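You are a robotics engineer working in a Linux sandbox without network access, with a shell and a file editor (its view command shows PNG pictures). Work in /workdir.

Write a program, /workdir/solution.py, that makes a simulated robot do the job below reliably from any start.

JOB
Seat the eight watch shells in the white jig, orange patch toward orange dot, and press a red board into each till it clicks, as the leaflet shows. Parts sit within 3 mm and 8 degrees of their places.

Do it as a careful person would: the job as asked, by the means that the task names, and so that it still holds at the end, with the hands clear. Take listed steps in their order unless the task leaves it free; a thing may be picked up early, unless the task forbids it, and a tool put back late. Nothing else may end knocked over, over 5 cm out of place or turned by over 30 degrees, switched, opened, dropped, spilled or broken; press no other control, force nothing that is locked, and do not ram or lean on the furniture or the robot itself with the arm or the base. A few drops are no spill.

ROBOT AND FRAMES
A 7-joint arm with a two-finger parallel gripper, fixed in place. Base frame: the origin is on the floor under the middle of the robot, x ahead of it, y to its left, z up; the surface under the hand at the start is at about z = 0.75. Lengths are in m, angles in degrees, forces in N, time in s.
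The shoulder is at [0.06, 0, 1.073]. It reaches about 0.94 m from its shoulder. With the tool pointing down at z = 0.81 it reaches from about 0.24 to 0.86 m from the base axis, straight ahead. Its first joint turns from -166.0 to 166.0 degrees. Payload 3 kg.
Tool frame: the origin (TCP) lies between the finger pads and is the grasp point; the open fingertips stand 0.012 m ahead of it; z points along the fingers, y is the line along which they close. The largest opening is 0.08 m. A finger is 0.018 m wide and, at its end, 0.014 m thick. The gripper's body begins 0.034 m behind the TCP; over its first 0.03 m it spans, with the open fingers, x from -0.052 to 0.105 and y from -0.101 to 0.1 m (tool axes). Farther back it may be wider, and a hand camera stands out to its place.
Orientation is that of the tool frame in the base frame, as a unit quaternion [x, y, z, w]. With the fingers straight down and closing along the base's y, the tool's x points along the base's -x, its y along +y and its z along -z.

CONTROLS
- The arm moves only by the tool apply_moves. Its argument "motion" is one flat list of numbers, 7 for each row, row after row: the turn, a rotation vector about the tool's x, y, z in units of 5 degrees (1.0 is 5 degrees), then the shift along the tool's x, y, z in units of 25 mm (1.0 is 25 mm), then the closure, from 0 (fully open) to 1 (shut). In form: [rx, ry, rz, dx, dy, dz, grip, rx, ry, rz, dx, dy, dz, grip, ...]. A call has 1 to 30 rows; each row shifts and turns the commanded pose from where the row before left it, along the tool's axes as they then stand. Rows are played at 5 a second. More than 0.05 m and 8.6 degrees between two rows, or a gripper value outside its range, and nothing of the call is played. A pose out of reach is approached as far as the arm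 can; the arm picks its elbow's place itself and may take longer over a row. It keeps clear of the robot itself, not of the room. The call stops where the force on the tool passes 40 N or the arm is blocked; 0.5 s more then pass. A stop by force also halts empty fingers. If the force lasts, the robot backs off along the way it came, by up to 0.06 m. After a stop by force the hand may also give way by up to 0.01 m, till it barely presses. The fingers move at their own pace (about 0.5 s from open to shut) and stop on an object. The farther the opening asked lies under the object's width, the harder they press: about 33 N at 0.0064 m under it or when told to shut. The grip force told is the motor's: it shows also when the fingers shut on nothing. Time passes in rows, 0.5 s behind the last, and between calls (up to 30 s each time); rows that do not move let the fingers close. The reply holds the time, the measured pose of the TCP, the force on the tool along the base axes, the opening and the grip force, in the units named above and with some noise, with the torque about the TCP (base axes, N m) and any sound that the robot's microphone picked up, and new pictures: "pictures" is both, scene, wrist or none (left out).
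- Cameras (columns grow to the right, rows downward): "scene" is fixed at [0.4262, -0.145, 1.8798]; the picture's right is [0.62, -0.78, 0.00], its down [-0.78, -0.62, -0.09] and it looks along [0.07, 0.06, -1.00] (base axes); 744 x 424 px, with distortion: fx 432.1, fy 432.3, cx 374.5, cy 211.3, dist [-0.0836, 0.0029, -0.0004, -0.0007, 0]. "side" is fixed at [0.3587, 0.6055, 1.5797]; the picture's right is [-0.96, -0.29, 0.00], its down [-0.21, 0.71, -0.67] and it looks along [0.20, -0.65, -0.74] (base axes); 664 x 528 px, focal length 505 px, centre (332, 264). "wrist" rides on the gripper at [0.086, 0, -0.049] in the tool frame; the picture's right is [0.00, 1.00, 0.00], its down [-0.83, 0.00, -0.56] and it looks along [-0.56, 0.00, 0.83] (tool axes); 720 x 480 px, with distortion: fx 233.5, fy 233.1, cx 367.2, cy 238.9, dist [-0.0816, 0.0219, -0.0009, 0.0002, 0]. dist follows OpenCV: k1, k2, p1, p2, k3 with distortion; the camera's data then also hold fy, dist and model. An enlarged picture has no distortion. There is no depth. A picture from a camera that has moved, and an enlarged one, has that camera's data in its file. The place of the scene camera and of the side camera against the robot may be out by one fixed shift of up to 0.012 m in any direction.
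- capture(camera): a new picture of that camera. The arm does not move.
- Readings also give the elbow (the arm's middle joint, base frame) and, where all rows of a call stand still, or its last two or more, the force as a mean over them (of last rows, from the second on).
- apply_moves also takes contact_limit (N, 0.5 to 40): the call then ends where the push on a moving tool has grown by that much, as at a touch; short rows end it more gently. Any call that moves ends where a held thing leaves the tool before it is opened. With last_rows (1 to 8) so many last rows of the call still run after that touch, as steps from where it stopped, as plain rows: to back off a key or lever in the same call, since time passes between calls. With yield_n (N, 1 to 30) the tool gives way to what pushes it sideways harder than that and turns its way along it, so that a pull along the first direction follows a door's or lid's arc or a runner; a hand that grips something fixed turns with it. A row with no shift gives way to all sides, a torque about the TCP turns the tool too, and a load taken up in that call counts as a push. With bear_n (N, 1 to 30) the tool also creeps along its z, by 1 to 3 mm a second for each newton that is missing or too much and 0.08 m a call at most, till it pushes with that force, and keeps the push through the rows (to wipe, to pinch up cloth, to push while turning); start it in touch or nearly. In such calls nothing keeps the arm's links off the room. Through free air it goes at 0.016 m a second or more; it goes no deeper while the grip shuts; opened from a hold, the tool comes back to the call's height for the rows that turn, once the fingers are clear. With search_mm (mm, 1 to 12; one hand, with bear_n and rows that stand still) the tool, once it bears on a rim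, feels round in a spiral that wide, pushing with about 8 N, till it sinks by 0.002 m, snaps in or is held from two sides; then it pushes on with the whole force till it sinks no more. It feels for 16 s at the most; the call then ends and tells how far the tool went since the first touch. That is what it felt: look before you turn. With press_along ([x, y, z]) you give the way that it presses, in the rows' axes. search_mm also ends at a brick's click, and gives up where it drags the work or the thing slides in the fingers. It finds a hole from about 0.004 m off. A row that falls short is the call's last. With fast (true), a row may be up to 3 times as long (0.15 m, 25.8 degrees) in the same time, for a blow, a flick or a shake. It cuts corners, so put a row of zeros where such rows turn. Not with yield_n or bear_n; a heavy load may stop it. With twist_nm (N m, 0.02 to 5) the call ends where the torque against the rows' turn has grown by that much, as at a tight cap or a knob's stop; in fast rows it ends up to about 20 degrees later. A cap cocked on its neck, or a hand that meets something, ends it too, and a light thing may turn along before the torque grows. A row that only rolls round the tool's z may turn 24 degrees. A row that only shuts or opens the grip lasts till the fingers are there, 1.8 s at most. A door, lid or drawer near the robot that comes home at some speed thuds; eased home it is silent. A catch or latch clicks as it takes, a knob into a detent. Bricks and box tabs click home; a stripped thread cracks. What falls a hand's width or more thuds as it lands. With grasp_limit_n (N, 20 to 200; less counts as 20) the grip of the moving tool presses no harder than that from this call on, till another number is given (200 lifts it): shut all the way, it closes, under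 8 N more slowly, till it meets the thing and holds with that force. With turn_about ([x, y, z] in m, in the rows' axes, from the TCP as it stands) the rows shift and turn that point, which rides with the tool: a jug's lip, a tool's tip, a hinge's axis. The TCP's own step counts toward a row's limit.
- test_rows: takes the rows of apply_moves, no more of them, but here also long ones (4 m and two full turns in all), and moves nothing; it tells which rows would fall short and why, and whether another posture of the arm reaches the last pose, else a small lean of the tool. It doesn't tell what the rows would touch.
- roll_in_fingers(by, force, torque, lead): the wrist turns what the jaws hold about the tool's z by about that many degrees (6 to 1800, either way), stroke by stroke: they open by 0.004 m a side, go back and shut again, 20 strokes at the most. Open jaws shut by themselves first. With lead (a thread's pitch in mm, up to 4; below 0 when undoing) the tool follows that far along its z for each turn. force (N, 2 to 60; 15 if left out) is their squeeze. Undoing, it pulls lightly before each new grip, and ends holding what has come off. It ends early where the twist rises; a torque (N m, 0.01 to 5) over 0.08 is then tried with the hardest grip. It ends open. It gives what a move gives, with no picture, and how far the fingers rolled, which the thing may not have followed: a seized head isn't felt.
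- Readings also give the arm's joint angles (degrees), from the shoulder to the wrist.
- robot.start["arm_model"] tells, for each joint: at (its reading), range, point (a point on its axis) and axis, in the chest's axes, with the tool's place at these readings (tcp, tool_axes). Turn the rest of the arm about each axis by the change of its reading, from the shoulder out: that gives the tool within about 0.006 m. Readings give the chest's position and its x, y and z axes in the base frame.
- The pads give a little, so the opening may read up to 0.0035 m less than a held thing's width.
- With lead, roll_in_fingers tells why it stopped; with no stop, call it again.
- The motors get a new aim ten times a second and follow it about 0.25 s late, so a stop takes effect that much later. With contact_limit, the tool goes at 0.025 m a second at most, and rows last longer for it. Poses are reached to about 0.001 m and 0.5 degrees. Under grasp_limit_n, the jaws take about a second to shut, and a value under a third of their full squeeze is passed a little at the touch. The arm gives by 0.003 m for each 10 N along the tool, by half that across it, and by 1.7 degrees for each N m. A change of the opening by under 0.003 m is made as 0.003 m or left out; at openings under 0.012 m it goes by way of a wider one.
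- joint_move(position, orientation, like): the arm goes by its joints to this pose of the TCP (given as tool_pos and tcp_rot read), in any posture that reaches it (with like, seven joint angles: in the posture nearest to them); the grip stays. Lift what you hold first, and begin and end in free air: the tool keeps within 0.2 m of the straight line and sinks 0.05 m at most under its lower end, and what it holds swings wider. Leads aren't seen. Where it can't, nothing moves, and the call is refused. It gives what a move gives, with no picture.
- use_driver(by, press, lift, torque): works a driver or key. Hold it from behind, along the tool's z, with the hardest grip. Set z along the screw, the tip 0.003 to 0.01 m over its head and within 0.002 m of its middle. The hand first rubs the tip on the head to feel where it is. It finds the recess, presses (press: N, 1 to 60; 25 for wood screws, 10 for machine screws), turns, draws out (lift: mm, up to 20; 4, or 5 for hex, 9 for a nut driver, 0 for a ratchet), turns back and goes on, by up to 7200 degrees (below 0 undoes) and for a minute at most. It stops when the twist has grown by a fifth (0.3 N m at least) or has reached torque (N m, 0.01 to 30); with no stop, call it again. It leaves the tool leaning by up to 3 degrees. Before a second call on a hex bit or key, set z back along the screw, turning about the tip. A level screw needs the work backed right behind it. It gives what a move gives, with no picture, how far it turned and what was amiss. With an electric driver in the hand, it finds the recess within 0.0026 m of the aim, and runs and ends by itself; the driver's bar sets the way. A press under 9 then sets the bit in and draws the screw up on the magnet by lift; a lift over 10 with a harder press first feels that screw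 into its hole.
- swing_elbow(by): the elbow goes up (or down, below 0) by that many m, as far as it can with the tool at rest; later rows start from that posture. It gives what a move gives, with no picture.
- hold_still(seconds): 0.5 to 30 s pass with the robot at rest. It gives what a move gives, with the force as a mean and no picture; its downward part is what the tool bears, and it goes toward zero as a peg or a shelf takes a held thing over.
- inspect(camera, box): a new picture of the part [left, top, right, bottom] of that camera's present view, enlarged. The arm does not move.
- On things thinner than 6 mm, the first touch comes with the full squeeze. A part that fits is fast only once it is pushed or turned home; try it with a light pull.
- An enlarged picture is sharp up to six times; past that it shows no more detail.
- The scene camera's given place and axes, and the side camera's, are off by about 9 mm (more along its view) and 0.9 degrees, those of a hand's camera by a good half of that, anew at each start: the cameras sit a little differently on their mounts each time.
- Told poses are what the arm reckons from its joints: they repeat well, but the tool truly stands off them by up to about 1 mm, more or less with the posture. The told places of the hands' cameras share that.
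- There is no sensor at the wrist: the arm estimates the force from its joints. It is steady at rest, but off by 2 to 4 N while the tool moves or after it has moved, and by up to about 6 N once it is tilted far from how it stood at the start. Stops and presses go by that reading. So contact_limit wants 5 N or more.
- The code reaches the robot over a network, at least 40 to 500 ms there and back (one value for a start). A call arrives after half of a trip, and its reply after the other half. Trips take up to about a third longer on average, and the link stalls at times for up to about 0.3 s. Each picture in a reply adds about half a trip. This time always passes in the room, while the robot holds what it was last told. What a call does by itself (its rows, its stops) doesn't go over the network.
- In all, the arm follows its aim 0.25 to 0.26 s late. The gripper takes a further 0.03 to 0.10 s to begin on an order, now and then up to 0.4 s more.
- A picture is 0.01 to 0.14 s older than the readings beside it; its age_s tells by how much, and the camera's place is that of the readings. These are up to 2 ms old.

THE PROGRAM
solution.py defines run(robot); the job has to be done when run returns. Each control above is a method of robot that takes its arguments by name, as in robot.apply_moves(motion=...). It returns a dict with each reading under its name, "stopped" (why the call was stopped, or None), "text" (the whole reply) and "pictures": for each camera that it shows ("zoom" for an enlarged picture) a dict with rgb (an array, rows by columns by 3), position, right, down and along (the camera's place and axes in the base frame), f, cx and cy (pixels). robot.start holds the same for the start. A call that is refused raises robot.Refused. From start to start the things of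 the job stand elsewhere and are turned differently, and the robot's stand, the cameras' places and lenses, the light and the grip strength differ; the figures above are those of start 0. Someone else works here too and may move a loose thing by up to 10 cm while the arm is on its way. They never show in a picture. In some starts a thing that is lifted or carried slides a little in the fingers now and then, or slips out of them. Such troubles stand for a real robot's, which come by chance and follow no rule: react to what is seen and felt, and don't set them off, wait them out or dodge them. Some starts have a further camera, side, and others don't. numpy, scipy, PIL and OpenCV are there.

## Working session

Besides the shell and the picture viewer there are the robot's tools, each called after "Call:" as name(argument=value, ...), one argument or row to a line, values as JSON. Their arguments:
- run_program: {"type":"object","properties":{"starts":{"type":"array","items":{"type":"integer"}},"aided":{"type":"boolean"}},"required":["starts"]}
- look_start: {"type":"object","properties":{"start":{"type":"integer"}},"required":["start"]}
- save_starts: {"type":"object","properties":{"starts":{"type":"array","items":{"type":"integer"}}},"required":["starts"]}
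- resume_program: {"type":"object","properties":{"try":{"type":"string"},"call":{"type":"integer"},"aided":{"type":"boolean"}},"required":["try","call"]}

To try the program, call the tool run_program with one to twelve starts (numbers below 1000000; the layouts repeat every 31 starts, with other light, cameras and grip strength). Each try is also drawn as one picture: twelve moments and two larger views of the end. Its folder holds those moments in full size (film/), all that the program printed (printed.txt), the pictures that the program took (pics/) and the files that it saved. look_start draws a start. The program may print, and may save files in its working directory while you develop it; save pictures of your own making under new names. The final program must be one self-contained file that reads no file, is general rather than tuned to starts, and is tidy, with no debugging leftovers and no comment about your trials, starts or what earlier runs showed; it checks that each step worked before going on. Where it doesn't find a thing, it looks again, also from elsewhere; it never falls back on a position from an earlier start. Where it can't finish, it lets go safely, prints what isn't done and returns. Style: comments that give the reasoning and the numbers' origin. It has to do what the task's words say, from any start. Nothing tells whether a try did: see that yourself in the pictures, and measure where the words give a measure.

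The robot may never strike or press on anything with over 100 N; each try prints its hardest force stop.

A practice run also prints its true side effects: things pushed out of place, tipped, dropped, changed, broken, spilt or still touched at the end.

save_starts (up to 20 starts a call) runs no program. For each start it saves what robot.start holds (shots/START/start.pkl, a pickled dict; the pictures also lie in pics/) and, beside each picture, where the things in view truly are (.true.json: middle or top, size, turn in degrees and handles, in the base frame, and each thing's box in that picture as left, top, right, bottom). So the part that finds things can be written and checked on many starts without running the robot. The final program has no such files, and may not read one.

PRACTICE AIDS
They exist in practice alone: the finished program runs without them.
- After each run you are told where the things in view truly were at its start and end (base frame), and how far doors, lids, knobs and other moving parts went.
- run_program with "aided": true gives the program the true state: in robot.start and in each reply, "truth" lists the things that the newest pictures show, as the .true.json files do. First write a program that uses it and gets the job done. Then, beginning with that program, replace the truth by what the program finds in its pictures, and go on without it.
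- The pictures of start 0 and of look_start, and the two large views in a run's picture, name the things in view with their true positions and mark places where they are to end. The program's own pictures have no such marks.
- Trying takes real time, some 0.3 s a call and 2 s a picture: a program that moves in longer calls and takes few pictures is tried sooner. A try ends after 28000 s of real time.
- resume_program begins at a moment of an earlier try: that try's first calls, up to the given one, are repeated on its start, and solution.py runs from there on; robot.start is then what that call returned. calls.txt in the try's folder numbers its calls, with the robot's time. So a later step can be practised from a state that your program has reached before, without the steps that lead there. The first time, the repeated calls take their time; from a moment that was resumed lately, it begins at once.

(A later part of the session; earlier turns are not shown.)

```bash
cd /workdir && cat src/a_vision.py
```

```text
"""Seat eight watch shells in the jig and press a red board into each.

The order is the leaflet's: a shell into the far left nest, its board, seven
more shells, seven more boards. A board's battery ends on the side away from
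the orange dot.

The wrist camera is first calibrated on the jig's dots. Parts are then found by
fitting their edges in enlarged pictures, again before each grip, and once more
in the fingers, so that a moved or slid part costs no accuracy. A board is only
1 mm thick and can't be pinched off the table; it is carried, with the lightest
grip, by its battery, which stands up on stiff leads.

Boards that lie on the jig are cleared off first, and eased out where they are
wedged between the nests. A part that can't be taken the way it has to go in
(too far, tilted, hemmed in) is put on a free spot and taken anew. After any
mishap the table is surveyed again, and the job goes on from what is seen.

Poses are 4 x 4 matrices, lengths in m and angles in degrees. The sizes of the
things were triangulated in calibrated close-ups.
"""
from collections import Counter
from dataclasses import dataclass
from itertools import permutations, product

import cv2
import numpy as np
from numpy.linalg import inv, norm
from scipy.optimize import least_squares
from scipy.spatial.transform import Rotation

MM = 0.001
UP = np.array([0.0, 0.0, 1.0])
TABLE_Z = 0.75  # As told; the calibration measures it.


class Trouble(Exception):
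    """A step did not work; the job goes on from what is seen next."""


# ---------------------------------------------------------------- geometry

def pose(rotation=np.eye(3), place=(0, 0, 0)):
    rotation, place = np.asarray(rotation, float), np.asarray(place, float)
    out = np.zeros(np.broadcast_shapes(rotation.shape[:-2], place.shape[:-1]) + (4, 4))
    out[..., :3, :3], out[..., :3, 3], out[..., 3, 3] = rotation, place, 1
    return out


def shift(x=0.0, y=0.0, z=0.0):
    return pose(place=(x, y, z))


def spin(axis, degrees):
    vector = np.multiply.outer(np.radians(degrees), np.eye(3)["xyz".index(axis)])
    return pose(Rotation.from_rotvec(vector).as_matrix())


def nudge(six):
    """The pose of a rotation vector (radians) and a shift."""
    return pose(Rotation.from_rotvec(six[:3]).as_matrix(), six[3:])


def carry(frames, points):
    """Points (n x 3) given in one or many frames, in the frames' parent."""
    return np.asarray(points) @ np.swapaxes(frames[..., :3, :3], -1, -2) + frames[..., None, :3, 3]


def unit(vectors):
    return vectors / np.maximum(norm(vectors, axis=-1, keepdims=True), 1e-12)


def dot(a, b):
    return np.sum(a * b, axis=-1)


def angle(a, b):
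    return np.degrees(np.arccos(np.clip(dot(unit(a), unit(b)), -1, 1)))


def heading(vectors):
    return np.degrees(np.arctan2(vectors[..., 1], vectors[..., 0]))


def tilt(frames):
    return angle(frames[..., :3, 2], UP)


def levelled(frame):
    return shift(*frame[:3, 3]) @ spin("z", heading(frame[:3, 0]))


def apart(a, b):
    """The distance and the angle between two poses."""
    turn = Rotation.from_matrix(a[:3, :3].T @ b[:3, :3])
    return norm(a[:3, 3] - b[:3, 3]), np.degrees(turn.magnitude())


def lattice(xs, ys, zs):
    """All points with these coordinates, which are in mm."""
    return np.array(list(product(xs, ys, zs)), float) * MM


# ---------------------------------------------------------------- pictures

class View:
    """A picture with its camera; `correction` leads from its told pose to its true one."""

    def __init__(self, picture, correction=np.eye(4)):
        self.rgb = np.asarray(picture["rgb"], np.float32)
        axes = np.column_stack([picture[key] for key in ("right", "down", "along")])
        self.told = pose(Rotation.from_matrix(axes).as_matrix(), picture["position"])
        self.pose = self.told @ correction
        self.focal = np.array([picture["f"], picture.get("fy", picture["f"])])
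        self.centre = np.array([picture["cx"], picture["cy"]])
        self.dist = np.array(picture.get("dist", np.zeros(5)), float)
        self.size = np.array(self.rgb.shape[1::-1])
        self.fingers = np.zeros(self.rgb.shape[:2], np.float32)  # 1 where they hide the view.

    def project(self, points):
        local = (points - self.pose[:3, 3]) @ self.pose[:3, :3]
        # Clipping sends what is beside or behind the camera far out of the picture.
        x, y = (np.clip(local[..., i] / np.maximum(local[..., 2], 1e-6), -3, 3) for i in (0, 1))
        k1, k2, p1, p2, k3 = self.dist
        r2 = x * x + y * y
        gain = 1 + r2 * (k1 + r2 * (k2 + r2 * k3))
        bent = [x * gain + 2 * p1 * x * y + p2 * (r2 + 2 * x * x),
                y * gain + 2 * p2 * x * y + p1 * (r2 + 2 * y * y)]
        return np.stack(bent, -1) * self.focal + self.centre

    def on_plane(self, pixels, z):
        """Where the rays of these pixels meet the level plane at z."""
        bent = ((np.asarray(pixels, float) - self.centre) / self.focal).reshape(-1, 1, 2)
        flat = cv2.undistortPointsIter(bent, np.eye(3), self.dist, None, None,
                                       (cv2.TERM_CRITERIA_COUNT, 20, 0)).reshape(-1, 2)
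        rays = np.column_stack([flat, np.ones(len(flat))]) @ self.pose[:3, :3].T
        return self.pose[:3, 3] + rays * (z - self.pose[2, 3]) / np.minimum(rays[:, 2:], -1e-3)

    def shows(self, points, border=2):
        pixels = self.project(points)
        return np.all((pixels >= border) & (pixels < self.size - border), axis=-1)

    def scale(self, point):
        """Pixels for each metre at this point."""
        return self.focal[0] / max((point - self.pose[:3, 3]) @ self.pose[:3, 2], 0.03)


def sample(image, pixels):
    return cv2.remap(image, pixels.astype(np.float32), None, cv2.INTER_LINEAR,
                     borderMode=cv2.BORDER_REPLICATE)


def colours(rgb):
    """Masks of the colours at the work place, as ratios so that shade doesn't matter."""
    r, g, b = np.moveaxis(rgb + 4.0, -1, 0)
    pale = np.maximum(g, b) < 1.25 * r  # White under any cast; the table has 1.4 even in glare.
    blue = ~pale & (b > 1.45 * g)       # The table has about 1.1, tray and mat 1.7 or more.
    return {"pale": pale, "blue": blue, "table": ~pale & ~blue & (g > 1.25 * r),
            "red": (r > 1.35 * g) & (r > g + 14) & (b > 0.85 * g),
            "orange": (r > 1.6 * b) & (r > 1.2 * g) & (g > 1.05 * b) & (r > 50)}


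def blobs(mask, least):
    """The pixels (column, row) of each patch of at least so many, the largest first."""
    _, labels, stats, _ = cv2.connectedComponentsWithStats(mask.astype(np.uint8))
    order = 1 + np.argsort(-stats[1:, cv2.CC_STAT_AREA])
    return [np.argwhere(labels == i)[:, ::-1] for i in order if stats[i, cv2.CC_STAT_AREA] >= least]


def peaks(score, spacing, least, most):
    """The highest points (column, row) of an image, at least `spacing` pixels apart."""
    score, found = score.astype(np.float32), []
    while len(found) < most:
        _, value, _, where = cv2.minMaxLoc(score)
        if value <= least:
            break
        found.append(np.array(where))
        cv2.circle(score, where, int(spacing), float(least) - 1, -1)
    return found


# ---------------------------------------------------------------- the parts

# Weights on red, green and blue that are higher inside an edge than outside it.
RED, NOT_RED, ORANGE = (1, -1, 0), (-1, 1, 0), (1, 0, -1)
BRIGHT, BLACK = (0.6, 0.4, 0), (0.3, -0.7, -0.6)
OUTLINE, BOLD, FINE = range(3)


def polygon_edges(corners, top, foot, tint, role, spacing=1.0):
    """Samples along an anticlockwise polygon (mm): x, y, top, foot, normal, tint, role."""
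    corners, rows = np.array(corners, float), []
    for a, b in zip(corners, np.roll(corners, -1, axis=0)):
        count = max(1, int(norm(b - a) / spacing))
        along = unit(b - a)
        rows += [[*(a + (b - a) * (i + 0.5) / count), top, foot, along[1], -along[0], *tint, role]
                 for i in range(count)]
    return rows


def box_edges(x, y, length, width, *rest):
    corners = np.array([(-1, -1), (1, -1), (1, 1), (-1, 1)]) * (length / 2, width / 2)
    return polygon_edges(corners + (x, y), *rest)


def disc_edges(x, y, radius, z, tint, count):
    turns = np.arange(count) * 2 * np.pi / count
    return [[x + radius * c, y + radius * s, z, z, c, s, *tint, FINE]
            for c, s in zip(np.cos(turns), np.sin(turns))]


class Face:
    """One side of a part as pictures show it, in a frame whose z points out of it.

    edges: what is fitted. mark: a patch of colour that leads the search, as its place, its
    tint, the least of that tint for its brightness, and its radius.
    """

    def __init__(self, edges, mark):
        self.edges, self.mark = np.array(edges), mark

    def hidden(self, points, normals, eye):
        return np.zeros(len(points), bool)

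    def seen_edges(self, eye, rough):
        """Points, normals and tints of the edges to fit from `eye` (in the part's frame)."""
        points, role = self.edges[:, :3] * MM, self.edges[:, 9]
        normals = np.column_stack([self.edges[:, 4:6], np.zeros(len(points))])
        facing = dot(eye - points, normals) > 0
        # A raised block meets its ground at its foot on the near side, at its top on the far one.
        points[facing, 2] = self.edges[facing, 3] * MM
        # Fine marks would be mixed up from afar; the near outline is blurred by the side face.
        use = role != FINE if rough else ~(facing & (role == OUTLINE))
        use &= ~self.hidden(points, normals, eye)
        return points[use], normals[use], self.edges[use, 6:9]


class Kind(Face):
    """A sort of part, and its upper side. Its frame lies in the middle of its underside, with
    the jig's axes when it is seated.

    underside: in that frame turned over about x. handle: points of what the pads take;
    grip_at: its middle, which is to lie grip_depth ahead of the TCP. grips: closing axis, width
    and cost, the one that it is put in with first. play: the gap at each open finger. pitch:
    the hand's, for the best view of it. body: points on its hull. seat_z: its height over the
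    nest's floor. hinge: where it is held to be turned over, or hinge_shifts aside from there.
    """

    def __init__(self):
        super().__init__(self.edges, self.mark)


class Shell(Kind):
    """38 x 32 x 9.2 mm with an opening of 33.6 x 27.6; the patch lies toward -x."""
    name = "shell"
    edges = np.array(
        box_edges(0, 0, 26.75, 20.75, 3.2, 3.2, BRIGHT, BOLD, 1.2)      # Grey floor.
        + box_edges(-8.58, 0, 7.8, 12.05, 3.43, 3.43, ORANGE, BOLD)     # Patch.
        + [row for x, y in product((-16.23, 16.23), (-13.23, 13.23))    # Brass screws.
           for row in disc_edges(x, y, 0.74, 9.15, BRIGHT, 10)])
    mark = np.array([-8.0, 0, 3.5]) * MM, ORANGE, 0.12, 3 * MM
    underside = Face(  # Glare changes all but its outline, whose corners are rounded by 6.5 mm.
        polygon_edges([(np.copysign(12.5, c) + 6.5 * c, np.copysign(9.5, s) + 6.5 * s)
                       for turn in np.radians(np.arange(7.5, 360, 15))
                       for c, s in [(np.cos(turn), np.sin(turn))]], -1.2, -6.3, BLACK, BOLD),
        (np.array([0, 0, -3]) * MM, BLACK, -0.85, 9 * MM))
    handle = np.vstack([lattice(range(-15, 16, 2), (-16, 16), range(2, 10)),
                        lattice((-19, 19), range(-11, 12, 2), range(2, 10))])
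    grip_at, grip_depth = np.array([0, 0, 7.0]) * MM, 7.2 * MM  # The tips stay 2.2 mm up.
    grips = [((0, 1, 0), 32 * MM, 0), ((1, 0, 0), 38 * MM, 30)]
    body = lattice(np.linspace(-18, 18, 13), np.linspace(-15, 15, 11), (0, 9.3))
    play, pitch, seat_z = 3 * MM, 0, 0.0
    hinge, hinge_shifts = np.array([0, 0, 4.6]) * MM, (-11 * MM, 0, 11 * MM)

    def hidden(self, points, normals, eye):
        """What lies behind the near wall."""
        at_rim = points + (eye - points) * (9.2 * MM - points[:, 2:]) / (eye[2] - points[:, 2:])
        return (points[:, 2] < 9 * MM) & np.any(abs(at_rim[:, :2]) > (16.2 * MM, 13.2 * MM), axis=1)


class Board(Kind):
    """31.5 x 25.5 x 1 mm; the battery stands beyond +x and leans out, the motor lies beyond -y."""
    name = "board"
    pieces = np.array([(-1.7, 1.73, 5.15, 5.15, 1.97),      # x, y, length, width, top: black chip,
                       (-12.46, -0.87, 2.73, 11.35, 2.67),  # long socket,
                       (-1.91, -4.05, 15.6, 3.8, 2.55),     # gold row,
                       (-1.8, -9.6, 6.95, 2.75, 2.6),       # short socket,
                       (7.64, -6.7, 3.05, 2.68, 1.6),       # small chip,
                       (5.2, -23.0, 8.0, 8.0, 5.2)])        # motor.
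    edges = np.array(
        polygon_edges([(-15.83, -12.83), (15.83, -12.83), (15.83, 12.83), (-11.0, 12.83),
                       (-15.83, 8.0)], 0.95, 0.5, RED, OUTLINE, 1.2)
        + [row for piece in pieces[:-1] for row in box_edges(*piece, 1, NOT_RED, BOLD, 1.1)]
        + box_edges(11.16, 5.16, 3.6, 4.5, 2.68, 2.68, NOT_RED, FINE)   # Silver can.
        + disc_edges(-13.2, -10.23, 1.46, 1.1, NOT_RED, 12)             # Gold rings and a pad.
        + disc_edges(12.23, 10.2, 1.46, 1.1, NOT_RED, 12)
        + disc_edges(-7.44, -11.13, 0.82, 1.1, NOT_RED, 6)
        + [row for x, y in ((-6.87, 10.55), (4.24, 10.55), (8.68, 10.55), (-2.42, 8.38), (-9.1, -9.2))
           for row in box_edges(x, y, 0.96, 1.7, 1.1, 1.1, NOT_RED, FINE)]  # Small white marks.
        + [row for x, y in ((-2.03, 10.9), (-8.7, 4.33), (-8.7, -0.1), (2.45, 2.12), (11.33, -8.8))
           for row in box_edges(x, y, 1.7, 0.96, 1.1, 1.1, NOT_RED, FINE)])
    mark = np.array([1.0, 1.5, 1.0]) * MM, RED, 0.12, 9 * MM
    underside = Face(
        polygon_edges([(-15.83, -8.0), (-11.0, -12.83), (15.83, -12.83), (15.83, 12.83),
                       (-15.83, 12.83)], 0, -0.5, RED, OUTLINE, 1.2)
        + [row for piece in ((-0.72, 2.52, 11.4, 5.15), (-10.57, 4.08, 4.55, 7.2),  # Label, can
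                             (5.6, -5.2, 7.6, 7.25), (9.45, 7.65, 6.4, 2.95))       # and chips.
           for row in box_edges(*piece, 0, 0, NOT_RED, BOLD, 1.1)]
        + [row for x, y, radius in ((-9.18, -4.14, 2.1), (-2.46, -4.14, 2.1), (-13.2, 10.2, 1.46))
           for row in disc_edges(x, y, radius, 0, NOT_RED, 12)],                    # Gold pads.
        (np.zeros(3), RED, 0.12, 9 * MM))
    motor = np.array([5.0, -22.0, 3.0]) * MM
    battery = shift(26.3 * MM, 0, 11.5 * MM) @ spin("z", 6) @ spin("y", 14)  # 3.6 x 16 x 19 mm.
    handle = carry(battery, lattice((-1.8, 1.8), range(-8, 9, 2), np.arange(-9, 9.5, 1.0)))
    grip_at, grip_depth = carry(battery, [(0, 0, 5 * MM)])[0], 3 * MM  # The tips clear a shell's rim.
    # Held by its edges the battery swivels at a touch, so that grip only serves to fetch it.
    grips = [(battery[:3, 0], 3.6 * MM, 0), (battery[:3, 1], 16 * MM, 100)]
    body = np.vstack([lattice(np.linspace(-15, 15, 11), np.linspace(-12, 12, 9), (0, 2.8)),
                      lattice((2, 5, 8), range(-27, -11, 3), (5.5,)),   # Motor and its leads.
                      lattice((15, 18, 21), (-2, 2), (7,)),             # Battery leads.
                      carry(battery, lattice((-1.8, 1.8), np.linspace(-8, 8, 6), (-9, -3, 3, 9.5)))])
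    play, pitch, hinge, hinge_shifts = 4.5 * MM, 12, battery[:3, 3], (0,)
    seat_z = 4.7 * MM  # It lies at 5.1 mm and clicks down to 4.3.

    def hidden(self, points, normals, eye):
        """Edges with no red to be seen beside them, for a piece or the battery in the way."""
        beside = points + np.where(self.edges[:, 9:] == OUTLINE, -0.4, 0.4) * MM * normals
        heights = np.array([1, 1.5, 1.9, 2.5, 3.8, 5])[:, None, None] * MM
        rays = (beside + (eye - beside) * (heights - beside[:, 2:]) / (eye[2] - beside[:, 2:])) / MM
        covered = np.any(abs(rays[0, :, :2]) > (15.8, 12.8), axis=1)
        for x, y, length, width, top in self.pieces:
            covered |= np.all(abs(rays - (x, y, 0)) < (length / 2, width / 2, top), axis=2).any(axis=0)
        points, eye = carry(inv(self.battery), points), carry(inv(self.battery), [eye])[0]
        crossing = points + (eye - points) * points[:, :1] / (points[:, :1] - max(eye[0], 1e-6))
        return covered | ((eye[0] > 0) & (abs(crossing[:, 1]) < 9.5 * MM) & (crossing[:, 2] < 13 * MM))


SHELL, BOARD = Shell(), Board()
BOARD_TOP = 2.8 * MM  # Its highest pieces, which take the press.
CATCHES = 5.1 * MM    # How high it lies in its shell before the click.
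# Shares of edges met: a right pose in plain view has over 0.7, a wrong one under 0.35.
FAIR_FIT, GOOD_FIT = 0.5, 0.7


def refine(view, face, frame, reaches=(2.5, 1.5, 1.1, 0.6, 0.45, 0.45)):
    """Draw a pose onto the edges in an enlarged picture, seeking them within ever smaller
    reaches (mm). Gives the share of edges that were met, and the pose."""
    share = 0.0
    for reach in reaches:
        eye = (inv(frame) @ view.pose)[:3, 3]
        points, normals, tints = face.seen_edges(eye, rough=reach > 1)
        if eye[2] < 0.2 * norm(eye) or len(points) < 30:
            return 0.0, frame
        pixels = view.project(carry(frame, points))
        inside = view.shows(carry(frame, points)) & (sample(view.fingers, pixels[None])[0] < 0.5)
        along = unit(view.project(carry(frame, points + 1e-4 * np.cross(UP, normals))) - pixels)
        across = np.column_stack([-along[:, 1], along[:, 0]])
        per_mm = view.scale(frame[:3, 3]) * MM
        step = max(reach * per_mm, 3.0) / 12
        soft = cv2.GaussianBlur(view.rgb, (0, 0), max(0.8, step))
        lines = pixels[:, None] + across[:, None] * step * np.arange(-14, 15)[:, None]
        profile = dot(sample(soft, lines), tints[:, None])
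        fall = profile[:, :-2] - profile[:, 2:]
        crests = fall[:, 1:-1] * (fall[:, 1:-1] >= np.maximum(fall[:, :-2], fall[:, 2:]))
        best = 1 + np.argmax(crests * np.exp(-(np.arange(-12, 13) / 16) ** 2), axis=1)
        before, top, after = (fall[np.arange(len(best)), best + i] for i in (-1, 0, 1))
        vertex = np.clip((after - before) / np.maximum(2 * (2 * top - before - after), 1e-6), -1, 1)
        found = pixels + across * ((best - 13 + vertex) * step)[:, None]
        clear = inside & (top >= np.maximum(before, after))
        clear &= top > max(0.2 * np.percentile(top, 75), 0.8)
        # Gauss-Newton with Cauchy weights; the damping (mm, and 20 mm for a radian) holds
        # what a picture barely tells.
        for _ in range(4):
            to_camera = inv(view.pose) @ frame
            local = carry(to_camera, points)
            flat = local[:, :2] / local[:, 2:]
            miss = dot(found - flat * view.focal - view.centre, across)
            slope = np.column_stack([across, -dot(across, flat)]) * view.focal[0] / local[:, 2:]
            slope = slope @ to_camera[:3, :3]
            jacobian = np.hstack([np.cross(points, slope), slope])
            weighted = jacobian.T * clear / (1 + (miss / (2.5 * step)) ** 2) ** 2
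            damping = np.diag(np.repeat([20.0, 1 / MM], 3) * per_mm) ** 2 * 0.02 * reach ** 2
            frame = frame @ nudge(np.linalg.solve(weighted @ jacobian + damping, weighted @ miss))
        met = clear & (abs(miss) < max(0.12 * per_mm, 0.8))
        share = met.sum() / max(inside.sum(), 0.65 * len(points))
    return share, frame


def best_fit(fits):
    return max(fits, key=lambda fit: fit[0])


# Turns to try in a search: every 12 degrees about a face's normal, which leans by so much in
# so many ways. Only a part that has fallen lies steeply.
FLAT_TURNS, STEEP_TURNS = (
    np.concatenate([spin("z", way) @ spin("y", lean) @ spin("z", np.arange(0, 360, 12) - way)
                    for lean, ways in leans for way in np.arange(ways) * 360 / ways])
    for leans in (((0, 1), (16, 6), (32, 10)), ((50, 15), (68, 18), (86, 20))))


def search(view, face, near, within, turns=FLAT_TURNS):
    """The best fit (share, pose) of a face in any of these turns, up to `within` from a point."""
    place, tint, least, radius = face.mark
    turns = turns[angle(turns[:, :3, 2], view.pose[:3, 3] - near) < 78]  # Others are seen edge-on.
    shrink = min(1.0, 1 / (view.scale(near) * 0.6 * MM))  # Down to 0.6 mm a pixel.
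    per_metre = view.scale(near) * shrink
    small = cv2.resize(view.rgb, None, fx=shrink, fy=shrink, interpolation=cv2.INTER_AREA)
    glow = np.clip(small @ np.float32(tint) / (small.mean(axis=2) + 20) - least, 0, 0.25)
    glow = cv2.GaussianBlur(glow, (0, 0), radius * per_metre, borderType=cv2.BORDER_CONSTANT)
    rows, columns = np.indices(glow.shape)
    middle = view.project(near) * shrink
    glow[np.hypot(columns - middle[0], rows - middle[1]) > (within + 0.01) * per_metre] = 0
    small = cv2.GaussianBlur(small, (0, 0), 0.7 * MM * per_metre)
    points, normals, tints = (a[::2] for a in face.seen_edges(UP, rough=True))
    offsets = lattice(np.arange(-6, 6.1, 1.5), np.arange(-6, 6.1, 1.5), [0])[:, :2] * per_metre
    fits = [(0.0, None)]
    for peak in peaks(glow, 0.025 * per_metre, max(0.01, 0.4 * glow.max()), 3):
        anchor = view.on_plane([(peak + 0.5) / shrink], near[2] + place[2])[0]
        frames = shift(*anchor) @ turns @ shift(*-place)
        inner, outer = (view.project(carry(frames, points + side * MM * normals)) * shrink - 0.5
                        for side in (-1, 1))
        scores = np.array([
            np.tanh(np.einsum("fpc,pc->fp", sample(small, inner + offset)
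                              - sample(small, outer + offset), tints) / 30).mean(axis=1)
            for offset in offsets])
        tried = []
        for index in np.argsort(-scores.max(axis=0)):
            if any(apart(frames[index], other)[1] < 25 for other in tried):
                continue
            tried.append(frames[index])
            move = view.pose[:3, :2] @ offsets[np.argmax(scores[:, index])] / per_metre
            fits.append(refine(view, face, shift(*move) @ frames[index]))
            if len(tried) == 10 or fits[-1][0] > GOOD_FIT:
                break
        if best_fit(fits)[0] > FAIR_FIT:
            break
    frame = best_fit(fits)[1]
    if frame is not None:
        # A flat thing looks nearly the same with its normal mirrored in the line of sight.
        sight = unit(view.pose[:3, 3] - frame[:3, 3]) @ frame[:3, :3]
        mirror = unit(np.cross(UP, sight)) * 2 * np.radians(angle(UP, sight))
        fits += [refine(view, face, frame @ nudge([*turn, 0, 0, 0])) for turn in (0 * UP, mirror)]
        fits.append(refine(view, face, best_fit(fits)[1]))  # The distance settles slowest.
    return best_fit(fits)


def search_fallen(views, kind, near, within):
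    """The pose of a part that lies steeply or upside down, or None. A steep one is up to 20 mm
    higher than a flat one. The underside comes last, since a shell's outline is alike on both."""
    for face, turns, flip in ((kind, STEEP_TURNS, 0), (kind.underside, FLAT_TURNS, 180)):
        share, frame = best_fit(search(view, face, near + rise * MM * UP, within, turns)
                                for view in views for rise in (0, 8, 16, -8))
        if share > (FAIR_FIT + GOOD_FIT) / 2:  # Among so many turns, chance fits are better too.
            return frame @ spin("x", flip)
    return None


def locate(view, kind, guess, within):
    """The pose of a part that should be about at `guess`, or None."""
    fits = [refine(view, kind, guess), refine(view, kind, guess, (0.9, 0.7, 0.6, 0.45, 0.45))]
    for rise in (0, -4, 4, -8, 8):  # A search counts on the height, which a slide changes.
        if best_fit(fits)[0] < (FAIR_FIT if rise else GOOD_FIT):
            fits.append(search(view, kind, guess[:3, 3] + rise * MM * UP, within))
    share, frame = best_fit(fits)
    return frame if share > FAIR_FIT and apart(frame, guess)[0] < within else None
```

```bash
cd /workdir && cat src/b_arm.py
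```

```text
# ---------------------------------------------------------------- the arm

SHOULDER = np.array([0.06, 0.0, 1.073])
DOWN = spin("y", 180)  # The fingers point down and the camera is on the side of -x.
FULL_OPENING = 0.08
TIP = 0.012            # From the TCP to the fingertips.
GRIP_FORCE = 20        # The least there is.
TOUCH_FORCE = 9        # Well over the force reading's error of 4 N.


def ramp(values):
    return np.maximum(values, 0)


def wrapped(degrees):
    return (degrees + 180) % 360 - 180


def posture(tools):
    """With the elbow up: the reach to spare and about the wrist's three joint angles, the last
    one from the middle of its range. The lengths are those of robot.start["arm_model"]."""
    upper_arm, forearm_length, kink, offset, hand = 0.3266, 0.3928, np.radians(12.1), 0.088, 0.207
    x, y, z = (tools[..., :3, i] for i in range(3))
    knuckle = tools[..., :3, 3] - hand * z - SHOULDER
    aside = ahead = unit(np.cross(z, np.cross(UP, knuckle)))
    for _ in range(4):  # The forearm's line and the wrist's place depend on each other.
        wrist = knuckle - offset * aside
        span, out = norm(wrist, axis=-1), unit(wrist * (1, 1, 0))
        cosine = (span ** 2 + forearm_length ** 2 - upper_arm ** 2) / (2 * span * forearm_length)
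        slope = (np.arcsin(wrist[..., 2] / span) - np.arccos(np.clip(cosine, -1, 1)) - kink)[..., None]
        forearm = out * np.cos(slope) + UP * np.sin(slope)
        # A nearly straight wrist could roll any way; it is taken to stay as it usually is.
        aside = unit(forearm - dot(forearm, z)[..., None] * z
                     + ramp(0.3 - dot(forearm, ahead))[..., None] * ahead)
    twist = np.degrees(np.arctan2(dot(aside, y), -dot(aside, x)))
    return (upper_arm + forearm_length - span, angle(aside, ahead), 90 - angle(forearm, ahead),
            wrapped(twist + 45))


def strain(tools):
    """How awkward these poses are for the arm. It is infinite out of reach and near the joints'
    ends: a bend of -33 degrees and a twist of 164, which is less certain with a straight wrist."""
    spare, roll, bend, twist = posture(tools)
    twist = abs(twist) + 1.5 * ramp(20 - bend)
    cost = 1500 * ramp(0.025 - spare) + ramp(22 - bend) + 0.3 * ramp(roll - 45) + 2 * ramp(twist - 140)
    return np.where((spare > 0.002) & (bend > -20) & (roll < 100) & (twist < 161), cost, np.inf)


def handy(tool):
    """A pose to look from, drawn toward the shoulder and turned as far as the arm needs."""
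    inward = unit((SHOULDER - tool[:3, 3]) * (1, 1, 0))
    pulls, turns = np.array(list(product(np.arange(0, 0.3, 0.01), range(-40, 41, 10)))).T
    tools = pose(spin("z", turns)[:, :3, :3] @ tool[:3, :3], tool[:3, 3] + np.outer(pulls, inward))
    return tools[np.argmin(strain(tools) + 300 * pulls + abs(turns))]


def lean_and_yaw(tool):
    """A tool's turn as a lean (rotation vector) that follows a turn about the vertical."""
    lean = unit(np.cross(-UP, tool[:3, 2])) * np.radians(angle(-UP, tool[:3, 2]))
    return lean, heading(-Rotation.from_rotvec(-lean).apply(tool[:3, 0]))


def line(a, b, step, least=1):
    """Poses on the straight way from a to b, each within a row's limits of the one before."""
    (lean_a, yaw_a), (lean_b, yaw_b) = lean_and_yaw(a), lean_and_yaw(b)
    turn = wrapped(yaw_b - yaw_a)
    turning = abs(turn) + np.degrees(norm(lean_b - lean_a))
    count = int(np.ceil(max(least, apart(a, b)[0] / step, turning / 8)))
    parts = np.arange(1, count + 1) / count
    leans = Rotation.from_rotvec(lean_a + np.outer(parts, lean_b - lean_a)).as_matrix()
    places = a[:3, 3] + np.outer(parts, b[:3, 3] - a[:3, 3])
    return list(pose(leans, places) @ spin("z", yaw_a + parts * turn) @ DOWN)


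def twist_evenly(route):
    """The route with the tool so turned that the last joint goes evenly from its first angle
    to its final one, and so never through the gap in its range."""
    twists = posture(route)[3]
    return route @ spin("z", np.linspace(twists[0], twists[-1], len(route)) - twists)


def finger_points(opening):
    """The fingers are 18 mm wide and 14 thick at the tips; behind the TCP they slant outward."""
    one = np.vstack([lattice(np.linspace(-9, 9, 7), np.linspace(0, 14 + 0.45 * ramp(-z), 6), [z])
                     for z in (12, 8, 4, 0, -6, -12, -20, -28)]) + (0, opening / 2, 0)
    return np.vstack([one, one * (1, -1, 1)])


HAND_POINTS = np.vstack([
    lattice(np.linspace(-21, 21, 8), np.linspace(-102, 102, 35), [-32]),    # Underside, 2 mm spare.
    lattice((-27, 27), np.linspace(-104, 104, 27), [-44]),
    lattice((-34, 0, 34), np.linspace(-104, 104, 15), (-60, -100)),
    lattice([-54], np.linspace(-104, 104, 15), (-60, -100)),                # Cable.
    lattice(np.linspace(68, 107, 7), np.linspace(-17, 17, 6), (-34, -66)),  # Camera.
    lattice((-65, 0, 65), (-65, 0, 65), (-120, -200, -290))])               # Wrist.


class Arm:
    """Moves, grip and wrist camera, in poses of the base frame."""

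    def __init__(self, robot):
        self.robot, self.reading = robot, robot.start
        self.aim = self.tool  # Rows go on from the commanded pose, so it is kept track of.
        self.closure = 1 - self.opening / FULL_OPENING
        self.clicked = False  # Whether a click has been heard since this was last cleared.
        self.first_picture = robot.start["pictures"]["wrist"]
        self.mount = inv(self.tool) @ View(self.first_picture).told
        self.correction = np.eye(4)

    @property
    def tool(self):
        return pose(Rotation.from_quat(self.reading["tcp_rot"]).as_matrix(), self.reading["tool_pos"])

    @property
    def opening(self):
        return self.reading["gripper_width"]

    @property
    def holding(self):
        return self.closure == 1 and self.opening > 1.5 * MM

    def follow(self, poses, pressing=False, **options):
        """Play rows through these poses; tells whether they ran to their end."""
        for first in range(0, len(poses), 30):
            batch, motion = poses[first:first + 30], []
            for a, b in zip([self.aim] + batch, batch):
                step = inv(a) @ b
                motion += [*Rotation.from_matrix(step[:3, :3]).as_rotvec(degrees=True) / 5,
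                           *step[:3, 3] / 0.025, np.clip(self.closure, 0, 1)]
            self.reading = self.robot.apply_moves(motion=[float(v) for v in motion], **options)
            self.clicked |= any(word in str(self.reading.get("heard")) for word in ("snap", "click"))
            self.aim = batch[-1]
            if self.reading["stopped"] or "out of reach" in self.reading["text"]:
                self.aim = self.tool
                return False
            if not pressing:
                # The tool scatters by 0.3 mm round its aim, so one reading only counts for a
                # half; a larger gap is no scatter.
                gap = inv(self.aim) @ self.tool
                weight = 1 if norm(gap[:3, 3]) > 1.5 * MM else 1 / 2
                self.aim = self.aim @ nudge(
                    weight * np.r_[Rotation.from_matrix(gap[:3, :3]).as_rotvec(), gap[:3, 3]])
        return True

    def run_through(self, corners, step=0.035):
        """Go through free air from pose to pose. The still row at the end steadies pictures."""
        goal = corners[-1]
        for _ in range(3):
            rows = [row for a, b in zip([self.aim, *corners], corners) for row in line(a, b, step)]
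            if not self.follow(rows + [goal]):
                raise Trouble(self.reading["stopped"] or "the way leads out of reach")
            distance, turn = apart(self.tool, goal)
            if distance < 1.5 * MM and turn < 1.5:
                return
            corners = [goal]
        raise Trouble("the arm doesn't get to its place")

    def move(self, goal, step=0.012):
        self.run_through([goal], step)

    def settle(self, goal):
        """Come down to a pose, anew until the tool's scatter sideways happens to be small."""
        for _ in range(5):
            self.run_through([shift(z=2.5 * MM) @ goal, goal], 4 * MM)
            if norm((self.tool - goal)[:2, 3]) < 0.35 * MM:
                break

    def feel(self, goal, step=2 * MM, force=TOUCH_FORCE):
        """Go slowly until a touch; gives the way that was left."""
        self.follow(line(self.aim, goal, step), pressing=True, contact_limit=force)
        return apart(self.tool, goal)[0]

    def bear(self, touch, force):
        """Press down from the pose of first touch, until there is a click or that force."""
        self.move(shift(z=5 * MM) @ touch)
        idle = self.reading["ft_force"][2]
        for depth in np.arange(2, 20, 1.5) * MM:  # The arm gives by 1 mm for 2 to 4 N.
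            free = self.follow(line(self.aim, shift(z=-depth) @ touch, 1.6 * MM), pressing=True)
            if self.clicked or not free or self.reading["ft_force"][2] - idle > force:
                break

    def ease(self, force, turn, length):
        """Push what is held with a steady force and turn it slowly, until it has gone that far
        or stays put. A wedged part only creeps, by 0.2 mm and 0.6 degrees a second."""
        start, shut, turned, trail = self.tool, self.opening, 0.0, []
        while self.holding and len(trail) < 150 and apart(self.tool, start)[0] < length:
            if self.opening < shut + 0.6 * MM:  # A part that lags in its turn prises the jaws open.
                turned = min(turned + 1.5, norm(turn))
            lack = (force + self.reading["ft_force"]) / 4 * MM  # Arm and pads give 1 mm for 4 N.
            goal = pose(Rotation.from_rotvec(turned * unit(turn), degrees=True).as_matrix() @ start[:3, :3],
                        self.aim[:3, 3] + lack / max(1, norm(lack) / (2.5 * MM)))
            self.follow(line(self.aim, goal, MM, least=5), pressing=True)
            trail.append(np.r_[self.tool[:3, 3] / MM, turned])
            if len(trail) > 8 and norm(trail[-1] - trail[-9]) < 0.6:
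                break
        self.follow(line(self.aim, self.tool, 2 * MM), pressing=True)

    def open(self, opening, force=GRIP_FORCE):
        self.closure = 1 - opening / FULL_OPENING
        self.follow([self.aim] * 3, pressing=True, grasp_limit_n=force)

    def route(self, goal):
        """The straight way from here to a pose, with poses enough for the last joint's turn."""
        twist = abs(posture(goal)[3] - posture(self.aim)[3])
        return np.array([self.aim] + line(self.aim, goal, 0.025, twist / 6))

    def raise_elbow(self):
        """The arm leaves its elbow wherever a turn has put it, but `posture` counts on it up."""
        if abs(self.reading["joint angles"][2]) > 20:
            self.reading = self.robot.swing_elbow(by=0.3)
            self.aim = self.tool

    def unwind(self, goal):
        """Go by the joints to a pose near the start's height, in the usual posture."""
        like = [float(heading(goal[:3, 3] - SHOULDER)), -10, 0, 130, 0, 60, 0]
        self.reading = self.robot.joint_move(
            position=goal[:3, 3].tolist(), like=like,
            orientation=Rotation.from_matrix(goal[:3, :3]).as_quat().tolist())
        self.aim = self.tool

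    def picture(self):
        return View(self.robot.capture(camera="wrist")["pictures"]["wrist"], self.correction)

    def close_up(self, point, radius):
        """An enlarged picture of what lies within `radius` of a point."""
        view = View(self.first_picture)
        view.pose = self.tool @ self.mount @ self.correction
        # Pictures are 3 by 2, and a box under 120 x 80 pixels gains no detail.
        half = np.clip(radius * view.scale(point), 40, view.size[1] / 2) * np.array([1.5, 1])
        middle = np.clip(view.project(point), half, view.size - half)
        box = [int(v) for v in (*(middle - half), *(middle + half))]
        view = View(self.robot.inspect(camera="wrist", box=box)["pictures"]["zoom"], self.correction)
        for finger in np.split(finger_points(self.opening), 2):
            for piece in finger[finger[:, 2] >= 0], finger[finger[:, 2] <= 0]:
                outline = cv2.convexHull(view.project(carry(self.tool, piece)).astype(np.int32))
                cv2.fillConvexPoly(view.fingers, outline, 1)
        return view
```

```bash
cd /workdir && cat src/c_place.py
```

```text
# ---------------------------------------------------------------- the jig

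# The jig's frame lies on its plate amid the nests; x points away from the dots, and y away
# from the robot. The nests are listed as they are filled: the far row first.
PLATE, NEST_FLOOR = 12 * MM, 4 * MM  # Heights over the table and over the plate.
NESTS = [shift(x * MM, y * MM, NEST_FLOOR) for y in (35, -35) for x in (-105, -35, 35, 105)]
DOTS = np.array([nest[:3, 3] - (29 * MM, 0, NEST_FLOOR) for nest in NESTS])
DOT_SIZE = 6.4 * MM


def spot_jig(view):
    """The rough pose of the jig in a picture, or None. Any two orange spots 70 mm apart are
    tried as neighbours in a row; the white plate and the dark round it settle which they are."""
    masks = colours(view.rgb)
    pixels, pale = [blob.mean(axis=0) for blob in blobs(masks["orange"], 3)[:60]], np.float32(masks["pale"])
    plate = lattice(np.linspace(-142, 142, 20), (-75, -64, 0, 64), [0])
    beyond = lattice((-172, -160, 160, 172), (-70, -50, -30, 30, 50, 70), [0])
    best, least = None, 14  # Out of 18: eight dots, and ten for the plate.
    for error in (0, -0.012, 0.012):  # The camera may be off along its view, which changes all sizes.
        view.pose = view.told @ shift(z=error)
        spots = [view.on_plane([pixel], TABLE_Z + PLATE)[0] for pixel in pixels]
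        pairs = [(a, b) for a, b in permutations(spots, 2) if abs(norm(b - a) - 0.07) < 0.005]
        for (a, b), first in product(pairs, DOTS):
            frame = shift(*a) @ spin("z", heading(b - a)) @ shift(*-first)
            gaps = norm(carry(frame, DOTS)[:, None] - spots, axis=2).min(axis=1)
            inner, outer = (sample(pale, view.project(carry(frame, points))[None]) for points in (plate, beyond))
            score = np.sum(ramp(1 - (gaps / 0.015) ** 2)) + 10 * (inner.mean() - outer.mean())
            if score > least:
                best, least = frame, score
    return best


def measure_dots(view, jig, within=16):
    """Each dot that is seen whole within so many mm of its place: its number and middle pixel."""
    grid = np.dstack(np.meshgrid(*[np.arange(-within, within, 0.25) * MM] * 2, [0.0]))
    eye, found = (inv(jig) @ view.pose)[:3, 3], []
    for number, place in enumerate(DOTS):
        points = carry(jig, place + grid)
        # Seen flatly from +x, a dot lies partly behind its nest.
        if eye[0] - place[0] > 0.6 * eye[2] or not view.shows(points).all():
            continue
        r, g, b = np.moveaxis(sample(view.rgb, view.project(points)), -1, 0)
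        glow = np.where(g > b, r - b, 0)
        glow -= np.median(glow)
        for blob in blobs(glow > max(0.5 * glow.max(), 20), 200):
            patch = points[blob[:, 1], blob[:, 0]]
            short, long = 4 * np.sqrt(np.linalg.eigvalsh(np.cov(patch[:, :2].T)))
            # A camera that is 20 mm off changes the size by up to a fifth.
            if short > 0.9 * long and abs(long / DOT_SIZE - 1) < 0.25:
                found.append((number, view.project(patch.mean(axis=0))))
    return found


def dot_misses(view, jig, dots):
    """How far (mm, across the line of sight) measured dots lie from where they should."""
    places = carry(jig, DOTS)
    return np.ravel([(view.project(places[number]) - pixel) / view.scale(places[number]) / MM
                     for number, pixel in dots])


def calibrate(views, jig):
    """The camera's correction and the jig's pose that agree best with the dots in all views."""
    # From opposite sides, the camera's error shifts the dots by twice its size.
    sights = [(view, measure_dots(view, jig, within=30)) for view in views]

    def unpack(x):
        return (nudge(np.r_[np.radians(x[:3]), x[3:6] * MM]),
                jig @ shift(*x[6:9] * MM) @ spin("z", x[9]))

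    def misses(x):
        correction, frame = unpack(x)
        for view in views:
            view.pose = view.told @ correction
        # The last term leans on the table's told height, which the views fix least well.
        return np.concatenate([dot_misses(view, frame, dots) for view, dots in sights]
                              + [x * 0.01, [(frame[2, 3] - PLATE - TABLE_Z) / MM]])

    fit = least_squares(misses, np.zeros(10), loss="soft_l1", f_scale=0.3)
    if sum(len(dots) >= 2 for _, dots in sights) < 4 or np.median(abs(fit.fun)) > 0.4:
        raise Trouble("the camera can't be calibrated on the dots")
    return unpack(fit.x)


SKIRT = BOARD.edges[BOARD.edges[:, 9] == OUTLINE, :3] * MM  # Points round a board's outline.


def inside_floors(points):
    """How far points in the jig's frame lie within the outline of a nest's floor. The floors
    are 45.6 x 39.6 mm, so the gaps between them are 1.2 mm narrower than a board."""
    x, y = abs(abs(abs(points[..., 0]) - 0.07) - 0.035), abs(abs(points[..., 1]) - 0.035)
    return np.minimum(22.8 * MM - x, 19.8 * MM - y)


def ways_out(frame):
    """Ways to free a board that is wedged under a nest's floor, the likeliest first; none if
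    it lies free. Each is a list of strokes: force, turn (rotation vector) and length."""
    skirt, motor = carry(frame, SKIRT), carry(frame, [BOARD.motor])[0]
    if not np.any((inside_floors(skirt) > -0.5 * MM) & (skirt[:, 2] < 2.5 * MM)):
        return []
    push, lift = 18, 10 * UP  # About what the pads hold without creeping.
    line_up = -wrapped(4 * heading(frame[:3, 0])) / 4
    lined_up, ways = levelled(frame) @ spin("z", line_up), []

    # Where there is room close by, it is pushed and turned into that.
    moves, turns = lattice(range(-8, 9), range(-8, 9), [0]), np.arange(-20, 21, 2)
    goals = (pose(place=moves)[:, None] @ levelled(frame) @ spin("z", turns)).reshape(-1, 4, 4)
    goals = goals[inside_floors(carry(goals, SKIRT)).max(axis=1) < -1.5 * MM]
    if len(goals):
        goal = goals[np.argmin(norm(carry(goals, SKIRT) - skirt, axis=(1, 2)))]
        move = (goal - levelled(frame))[:3] @ (*BOARD.grip_at, 1)
        turn = wrapped(heading(goal[:3, 0]) - heading(frame[:3, 0]))
        ways.append([(push * unit((goal - frame)[:3, 3]), turn * UP, norm(move) + 3 * MM)])

    # In a gap it is lined up and pushed toward its lower side, so that the higher one comes
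    # out. That side is tipped up, to 26 degrees for the guides' sake, and leads the way out.
    across = max(np.eye(3)[:2], key=lambda axis: sum(
        inside_floors(carry(lined_up, SKIRT) + side * axis).max() for side in (-5 * MM, 5 * MM)))
    low = across * np.copysign(1, across @ frame[:3, 2])
    ways.append([(push * low * (tilt(frame) < 5), line_up * UP, 0.02),
                 (lift, ramp(26 - tilt(frame)) * np.cross(UP, low), 0.02),
                 ((lift - push * low) / 2, 0 * UP, 0.006)])

    # A motor on a floor tilts the board by 5.7 degrees, unless its own edge is caught under
    # that floor. Then nothing helps but to slide the motor off, lengthwise.
    if inside_floors(motor) > -3 * MM and tilt(frame) < 4.6:
        moves = np.outer(np.arange(-60, 61) * MM, lined_up[:3, 0])
        move = min(moves[inside_floors(motor + moves) < -9 * MM], key=norm)
        ways.insert(0, [(push * unit(move), line_up * UP, norm(move))])
    return ways


# ---------------------------------------------------------------- the table

FINGER_ROW = 300  # The open fingers fill the wrist picture from here down.


@dataclass(eq=False)
class Part:
    kind: Kind
    pose: np.ndarray
    nest: int = None  # Where it sits; None while it is loose.
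    clicked: bool = False

    @property
    def place(self):
        return self.pose[:3, 3]

    @property
    def body(self):
        return carry(self.pose, self.kind.body)


class Terrain:
    """The heights of jig, tray, mat and leaflet, on a 1 mm grid in the jig's frame."""
    MIDDLE = np.array([800, 600])
    RESTS = lattice((-102, -34, 34, 102), (-47, 47), [12])  # The white blocks on the mat.

    def __init__(self, jig, views=()):
        self.jig, self.table = jig, jig[2, 3] - PLATE
        self.heights = np.full(2 * self.MIDDLE[::-1], self.table, np.float32)
        self.block(jig, 3, -5.5, 300, 160, 0)
        self.block(jig, 3, -5.5, 344, 24, -5)  # Tabs and bolts.
        for nest in NESTS:
            self.block(jig @ nest, 0, 0, 45, 39, 0)
            for x, y in product((-1, 1), repeat=2):  # Corner guides.
                self.block(jig @ nest, 18.2 * x, 18.2 * y, 8.5, 2.5, 3.5)
                self.block(jig @ nest, 21.2 * x, 15 * y, 2.5, 9, 3.5)
        self.blue, self.leaflet, feet = [], None, []
        for view in views:
            masks = colours(cv2.GaussianBlur(view.rgb, (0, 0), 0.7))
            self.add_blue_things(view, masks)
            feet += self.pale_feet(view, masks)
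        if feet:
            self.add_leaflet(feet)

    def cells(self, points):
        cells = np.round(carry(inv(self.jig), points)[..., :2] / MM).astype(np.int32) + self.MIDDLE
        return np.clip(cells, 0, 2 * self.MIDDLE - 1).astype(np.int32)

    def under(self, points, heights=None):
        cells = self.cells(points)
        return (self.heights if heights is None else heights)[cells[..., 1], cells[..., 0]]

    def block(self, frame, x, y, length, width, top):
        """Add a box, given in mm in a level frame."""
        corners = carry(frame, lattice((x - length / 2, x + length / 2),
                                       (y - width / 2, y + width / 2), [top]))[[0, 1, 3, 2]]
        layer = cv2.fillConvexPoly(np.zeros_like(self.heights), self.cells(corners), corners[0, 2])
        np.maximum(self.heights, layer, out=self.heights)

    def add_blue_things(self, view, masks):
        """Tray and mat are both 280 x 200 mm; the mat is told by its rests."""
        for blob in blobs(masks["blue"][:FINGER_ROW + 20], 3000):
            outline = cv2.convexHull(blob.astype(np.int32))[:, 0]
            for top in (4, 25):  # The outline is the mat's top or the tray's rim.
                flat = view.on_plane(outline, self.table + top * MM)[:, :2]
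                middle, sides, turn = cv2.minAreaRect(np.float32(flat))
                frame = shift(*middle, self.table) @ spin("z", turn + 90 * (sides[1] > sides[0]))
                rests = carry(frame, np.vstack([self.RESTS + (0, y * MM, 0) for y in (-16, 0, 16)]))
                is_mat = sample(np.float32(masks["pale"]), view.project(rests)[None]).mean() > 0.6
                if (is_mat != (top == 4) or np.any(abs(np.sort(sides) - (0.2, 0.28)) > 0.015)
                        or any(apart(frame, other)[0] < 0.15 for other in self.blue)):
                    continue
                self.blue.append(frame)
                self.block(frame, 0, 0, 280, 200, 4)
                if is_mat:
                    for x, y, z in self.RESTS / MM:
                        self.block(frame, x, y, 14, 44, z)
                else:
                    for side in (-1, 1):
                        self.block(frame, 133 * side, 0, 16, 202, 25)
                        self.block(frame, 0, 93 * side, 282, 16, 25)

    def pale_feet(self, view, masks):
        """The front corners of each wide, pale thing behind the jig."""
        pixels = np.argwhere(masks["pale"][:FINGER_ROW])[:, ::-1]
        local = carry(inv(self.jig), view.on_plane(pixels, self.table))
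        behind = np.zeros(masks["pale"].shape, bool)
        # The jig ends 76 mm behind its middle, the table 400 behind and 600 beside it.
        behind[pixels[:, 1], pixels[:, 0]] = (abs(local[:, 1] - 0.22) < 0.125) & (abs(local[:, 0]) < 0.5)
        things = [view.on_plane(blob, self.table) for blob in blobs(behind, 1000)]
        return [[points[np.argmax(points @ self.jig[:3, :3] @ (side, -2, 0))] for side in (-1, 1)]
                for points in things]

    def add_leaflet(self, feet):
        """The leaflet's foot is 420 mm long, and it rises by 265 mm over 146. A battery beside it
        can make it seem longer, so the foot that is nearest that length is taken."""
        errors = [abs(norm(right - left) / MM - 420) for left, right in feet]
        if min(errors) < 60:
            left, right = feet[np.argmin(errors)]
            frame = shift(*(left + right) / 2) @ spin("z", heading(right - left))
            for y in range(0, 160, 4):
                self.block(frame, 0, y, 430 + min(errors), 4, min(8 + y * 265 / 146, 270))
            self.leaflet = carry(frame, np.vstack([lattice((-215, 215), [0], [0]),
                                                   lattice((215, -215), [146], [265])]))

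    def with_parts(self, parts):
        heights = self.heights.copy()
        brush = lattice((-1, 0, 1), (-1, 0, 1), [0])
        for part in parts:
            points = (part.body[:, None] + brush).reshape(-1, 3)
            cells = self.cells(points)
            np.maximum.at(heights, (cells[:, 1], cells[:, 0]), points[:, 2])
        return heights

    def table_mask(self, view):
        """Where a picture shows the table and what lies on it, less the leaflet and its drawings."""
        mask = np.zeros(view.rgb.shape[:2], np.float32)
        table = blobs(colours(view.rgb)["table"][:FINGER_ROW], 3000)
        if table:
            cv2.fillConvexPoly(mask, cv2.convexHull(np.vstack(table).astype(np.int32)), 1)
        if self.leaflet is not None:
            rim = np.linspace(self.leaflet, np.roll(self.leaflet, -1, axis=0), 12, axis=1)
            cv2.fillPoly(mask, [view.project(rim.reshape(-1, 3)).astype(np.int32)], 0)
        return mask

    def sightings(self, view):
        """What might be parts, as kind and place. They are sought in a top view with 2 mm cells:
        a board is a red patch, a shell a grey one with a dark wall about 17 mm from its middle."""
        across = (np.arange(-half, half, 2) * MM for half in self.MIDDLE)
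        grid = carry(self.jig, np.dstack(np.meshgrid(*across, [6 * MM - PLATE])))
        pixels = view.project(grid)
        allowed = ((sample(self.table_mask(view), pixels) > 0.5) & view.shows(grid)
                   & (angle(view.pose[:3, 3] - grid, UP) < 52))
        top = sample(cv2.GaussianBlur(view.rgb, (0, 0), 0.6), pixels)
        masks, brightness = colours(top), top.max(axis=2)
        dark = brightness < 0.7 * cv2.morphologyEx(brightness, cv2.MORPH_CLOSE, np.ones((11, 11)))
        ring = np.float32(abs(norm(np.indices((25, 25)) - 12, axis=0) - 8.5) < 0.5)
        wall = cv2.filter2D(cv2.dilate(np.float32(dark), np.ones((3, 3))), -1, ring / ring.sum())
        red, grey = (cv2.GaussianBlur(np.float32(masks[name]), (0, 0), size)
                     for name, size in (("red", 5), ("pale", 3)))
        found = []
        # The limits lie midway between what parts score (over 0.3 and 0.6) and other things.
        for kind, score, least in ((BOARD, red, 0.17), (SHELL, grey * wall ** 2, 0.45)):
            for column, row in peaks(score * allowed, 15, least, 16):
                point = grid[row, column]
                # What lies on the jig seems farther off than it is.
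                raised = view.on_plane([pixels[row, column]], point[2] + PLATE + NEST_FLOOR)[0]
                on_jig = np.all(abs(carry(inv(self.jig), [raised])[0, :2]) < (0.145, 0.075))
                found.append((kind, raised if on_jig else point))
        return found

    def crowding(self, points, heights):
        """A cost for how little room these points have sideways; infinite where they touch.
        Heights are known to about 1.5 mm, so that much is let pass."""
        near = points[points[:, 2] < self.table + 0.28]
        ring = carry(spin("z", np.arange(0, 360, 45)), [(MM, 0, 0)])
        for room, cost in ((0, np.inf), (1, 110), (2, 45), (3, 15), (4.5, 5), (7, 2)):
            if np.any(self.under(near + room * ring, heights) > near[:, 2] + 1.5 * MM):
                return cost
        return 0


# ---------------------------------------------------------------- grips

@dataclass(eq=False)
class Grip:
    tool: np.ndarray  # In the part's frame.
    held: np.ndarray  # The part in the tool's frame, once the jaws have squared it up.
    opening: float
    width: float
    cost: float


def make_grip(kind, square, width, pitch, roll, twist):
    """The grip that is turned so from the square one, or None if the fingers can't take it.
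    A pitch (above 0 it lifts the camera) keeps the pads flat on the part; a roll or twist is
    for parts that can't be taken otherwise, and turns them as the jaws shut."""
    back = spin("y", pitch) @ shift(z=-kind.grip_depth)
    tool, squared = square @ spin("z", twist) @ spin("x", roll) @ back, square @ back
    lowest = kind.grip_at[2] + kind.grip_depth - TIP
    rise = shift(z=ramp(lowest - carry(squared, finger_points(width))[:, 2].min()))
    tool, squared = rise @ tool, rise @ squared
    x, y, z = carry(inv(tool), kind.handle).T
    between = (abs(x) < 9 * MM) & (z < TIP - MM)
    if not between.any():
        return None
    bite = TIP - z[between].min()
    opening = 2 * (abs(y[(abs(x) < 10 * MM) & (z < TIP + MM)]).max() + kind.play)
    x, y, z = carry(inv(tool), kind.body).T
    struck = (abs(x) < 10 * MM) & (abs(abs(y) - opening / 2 - 7 * MM) < 8 * MM) & (z < TIP)
    if bite < 4.5 * MM or struck.any() or carry(squared, HAND_POINTS)[:, 2].min() < 3 * MM:
        return None
    cost = (0.4 * abs(pitch - kind.pitch) + 1.2 * ramp(pitch - 26) + 2.5 * ramp(-pitch)
            + 2.5 * abs(roll) + 1.5 * abs(twist) + 20 * (roll != 0 or twist != 0))
    return Grip(tool, inv(squared), opening, width, cost)


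def all_grips(kind):
    grips = []
    for (axis, width, cost), side in product(kind.grips, (1, -1)):
        y = side * np.array(axis, float)
        z = unit(y[2] * y - UP)
        square = pose(np.column_stack([np.cross(y, z), y, z]), kind.grip_at)
        for turns in product(range(-18, 52, 6), (-16, -8, 0, 8, 16), (-24, -12, 0, 12, 24)):
            grip = make_grip(kind, square, width, *turns)
            if grip:
                grip.cost += cost
                grips.append(grip)
    return grips


def cheapest(costs, further_cost):
    """The index with the least sum of both costs, and that sum. The further cost is slow to
    reckon, so it is asked for only while it can matter."""
    best, least = None, np.inf
    for index in np.argsort(costs):
        if costs[index] >= least:
            break
        total = costs[index] + further_cost(index)
        if total < least:
            best, least = index, total
    return best, least
```

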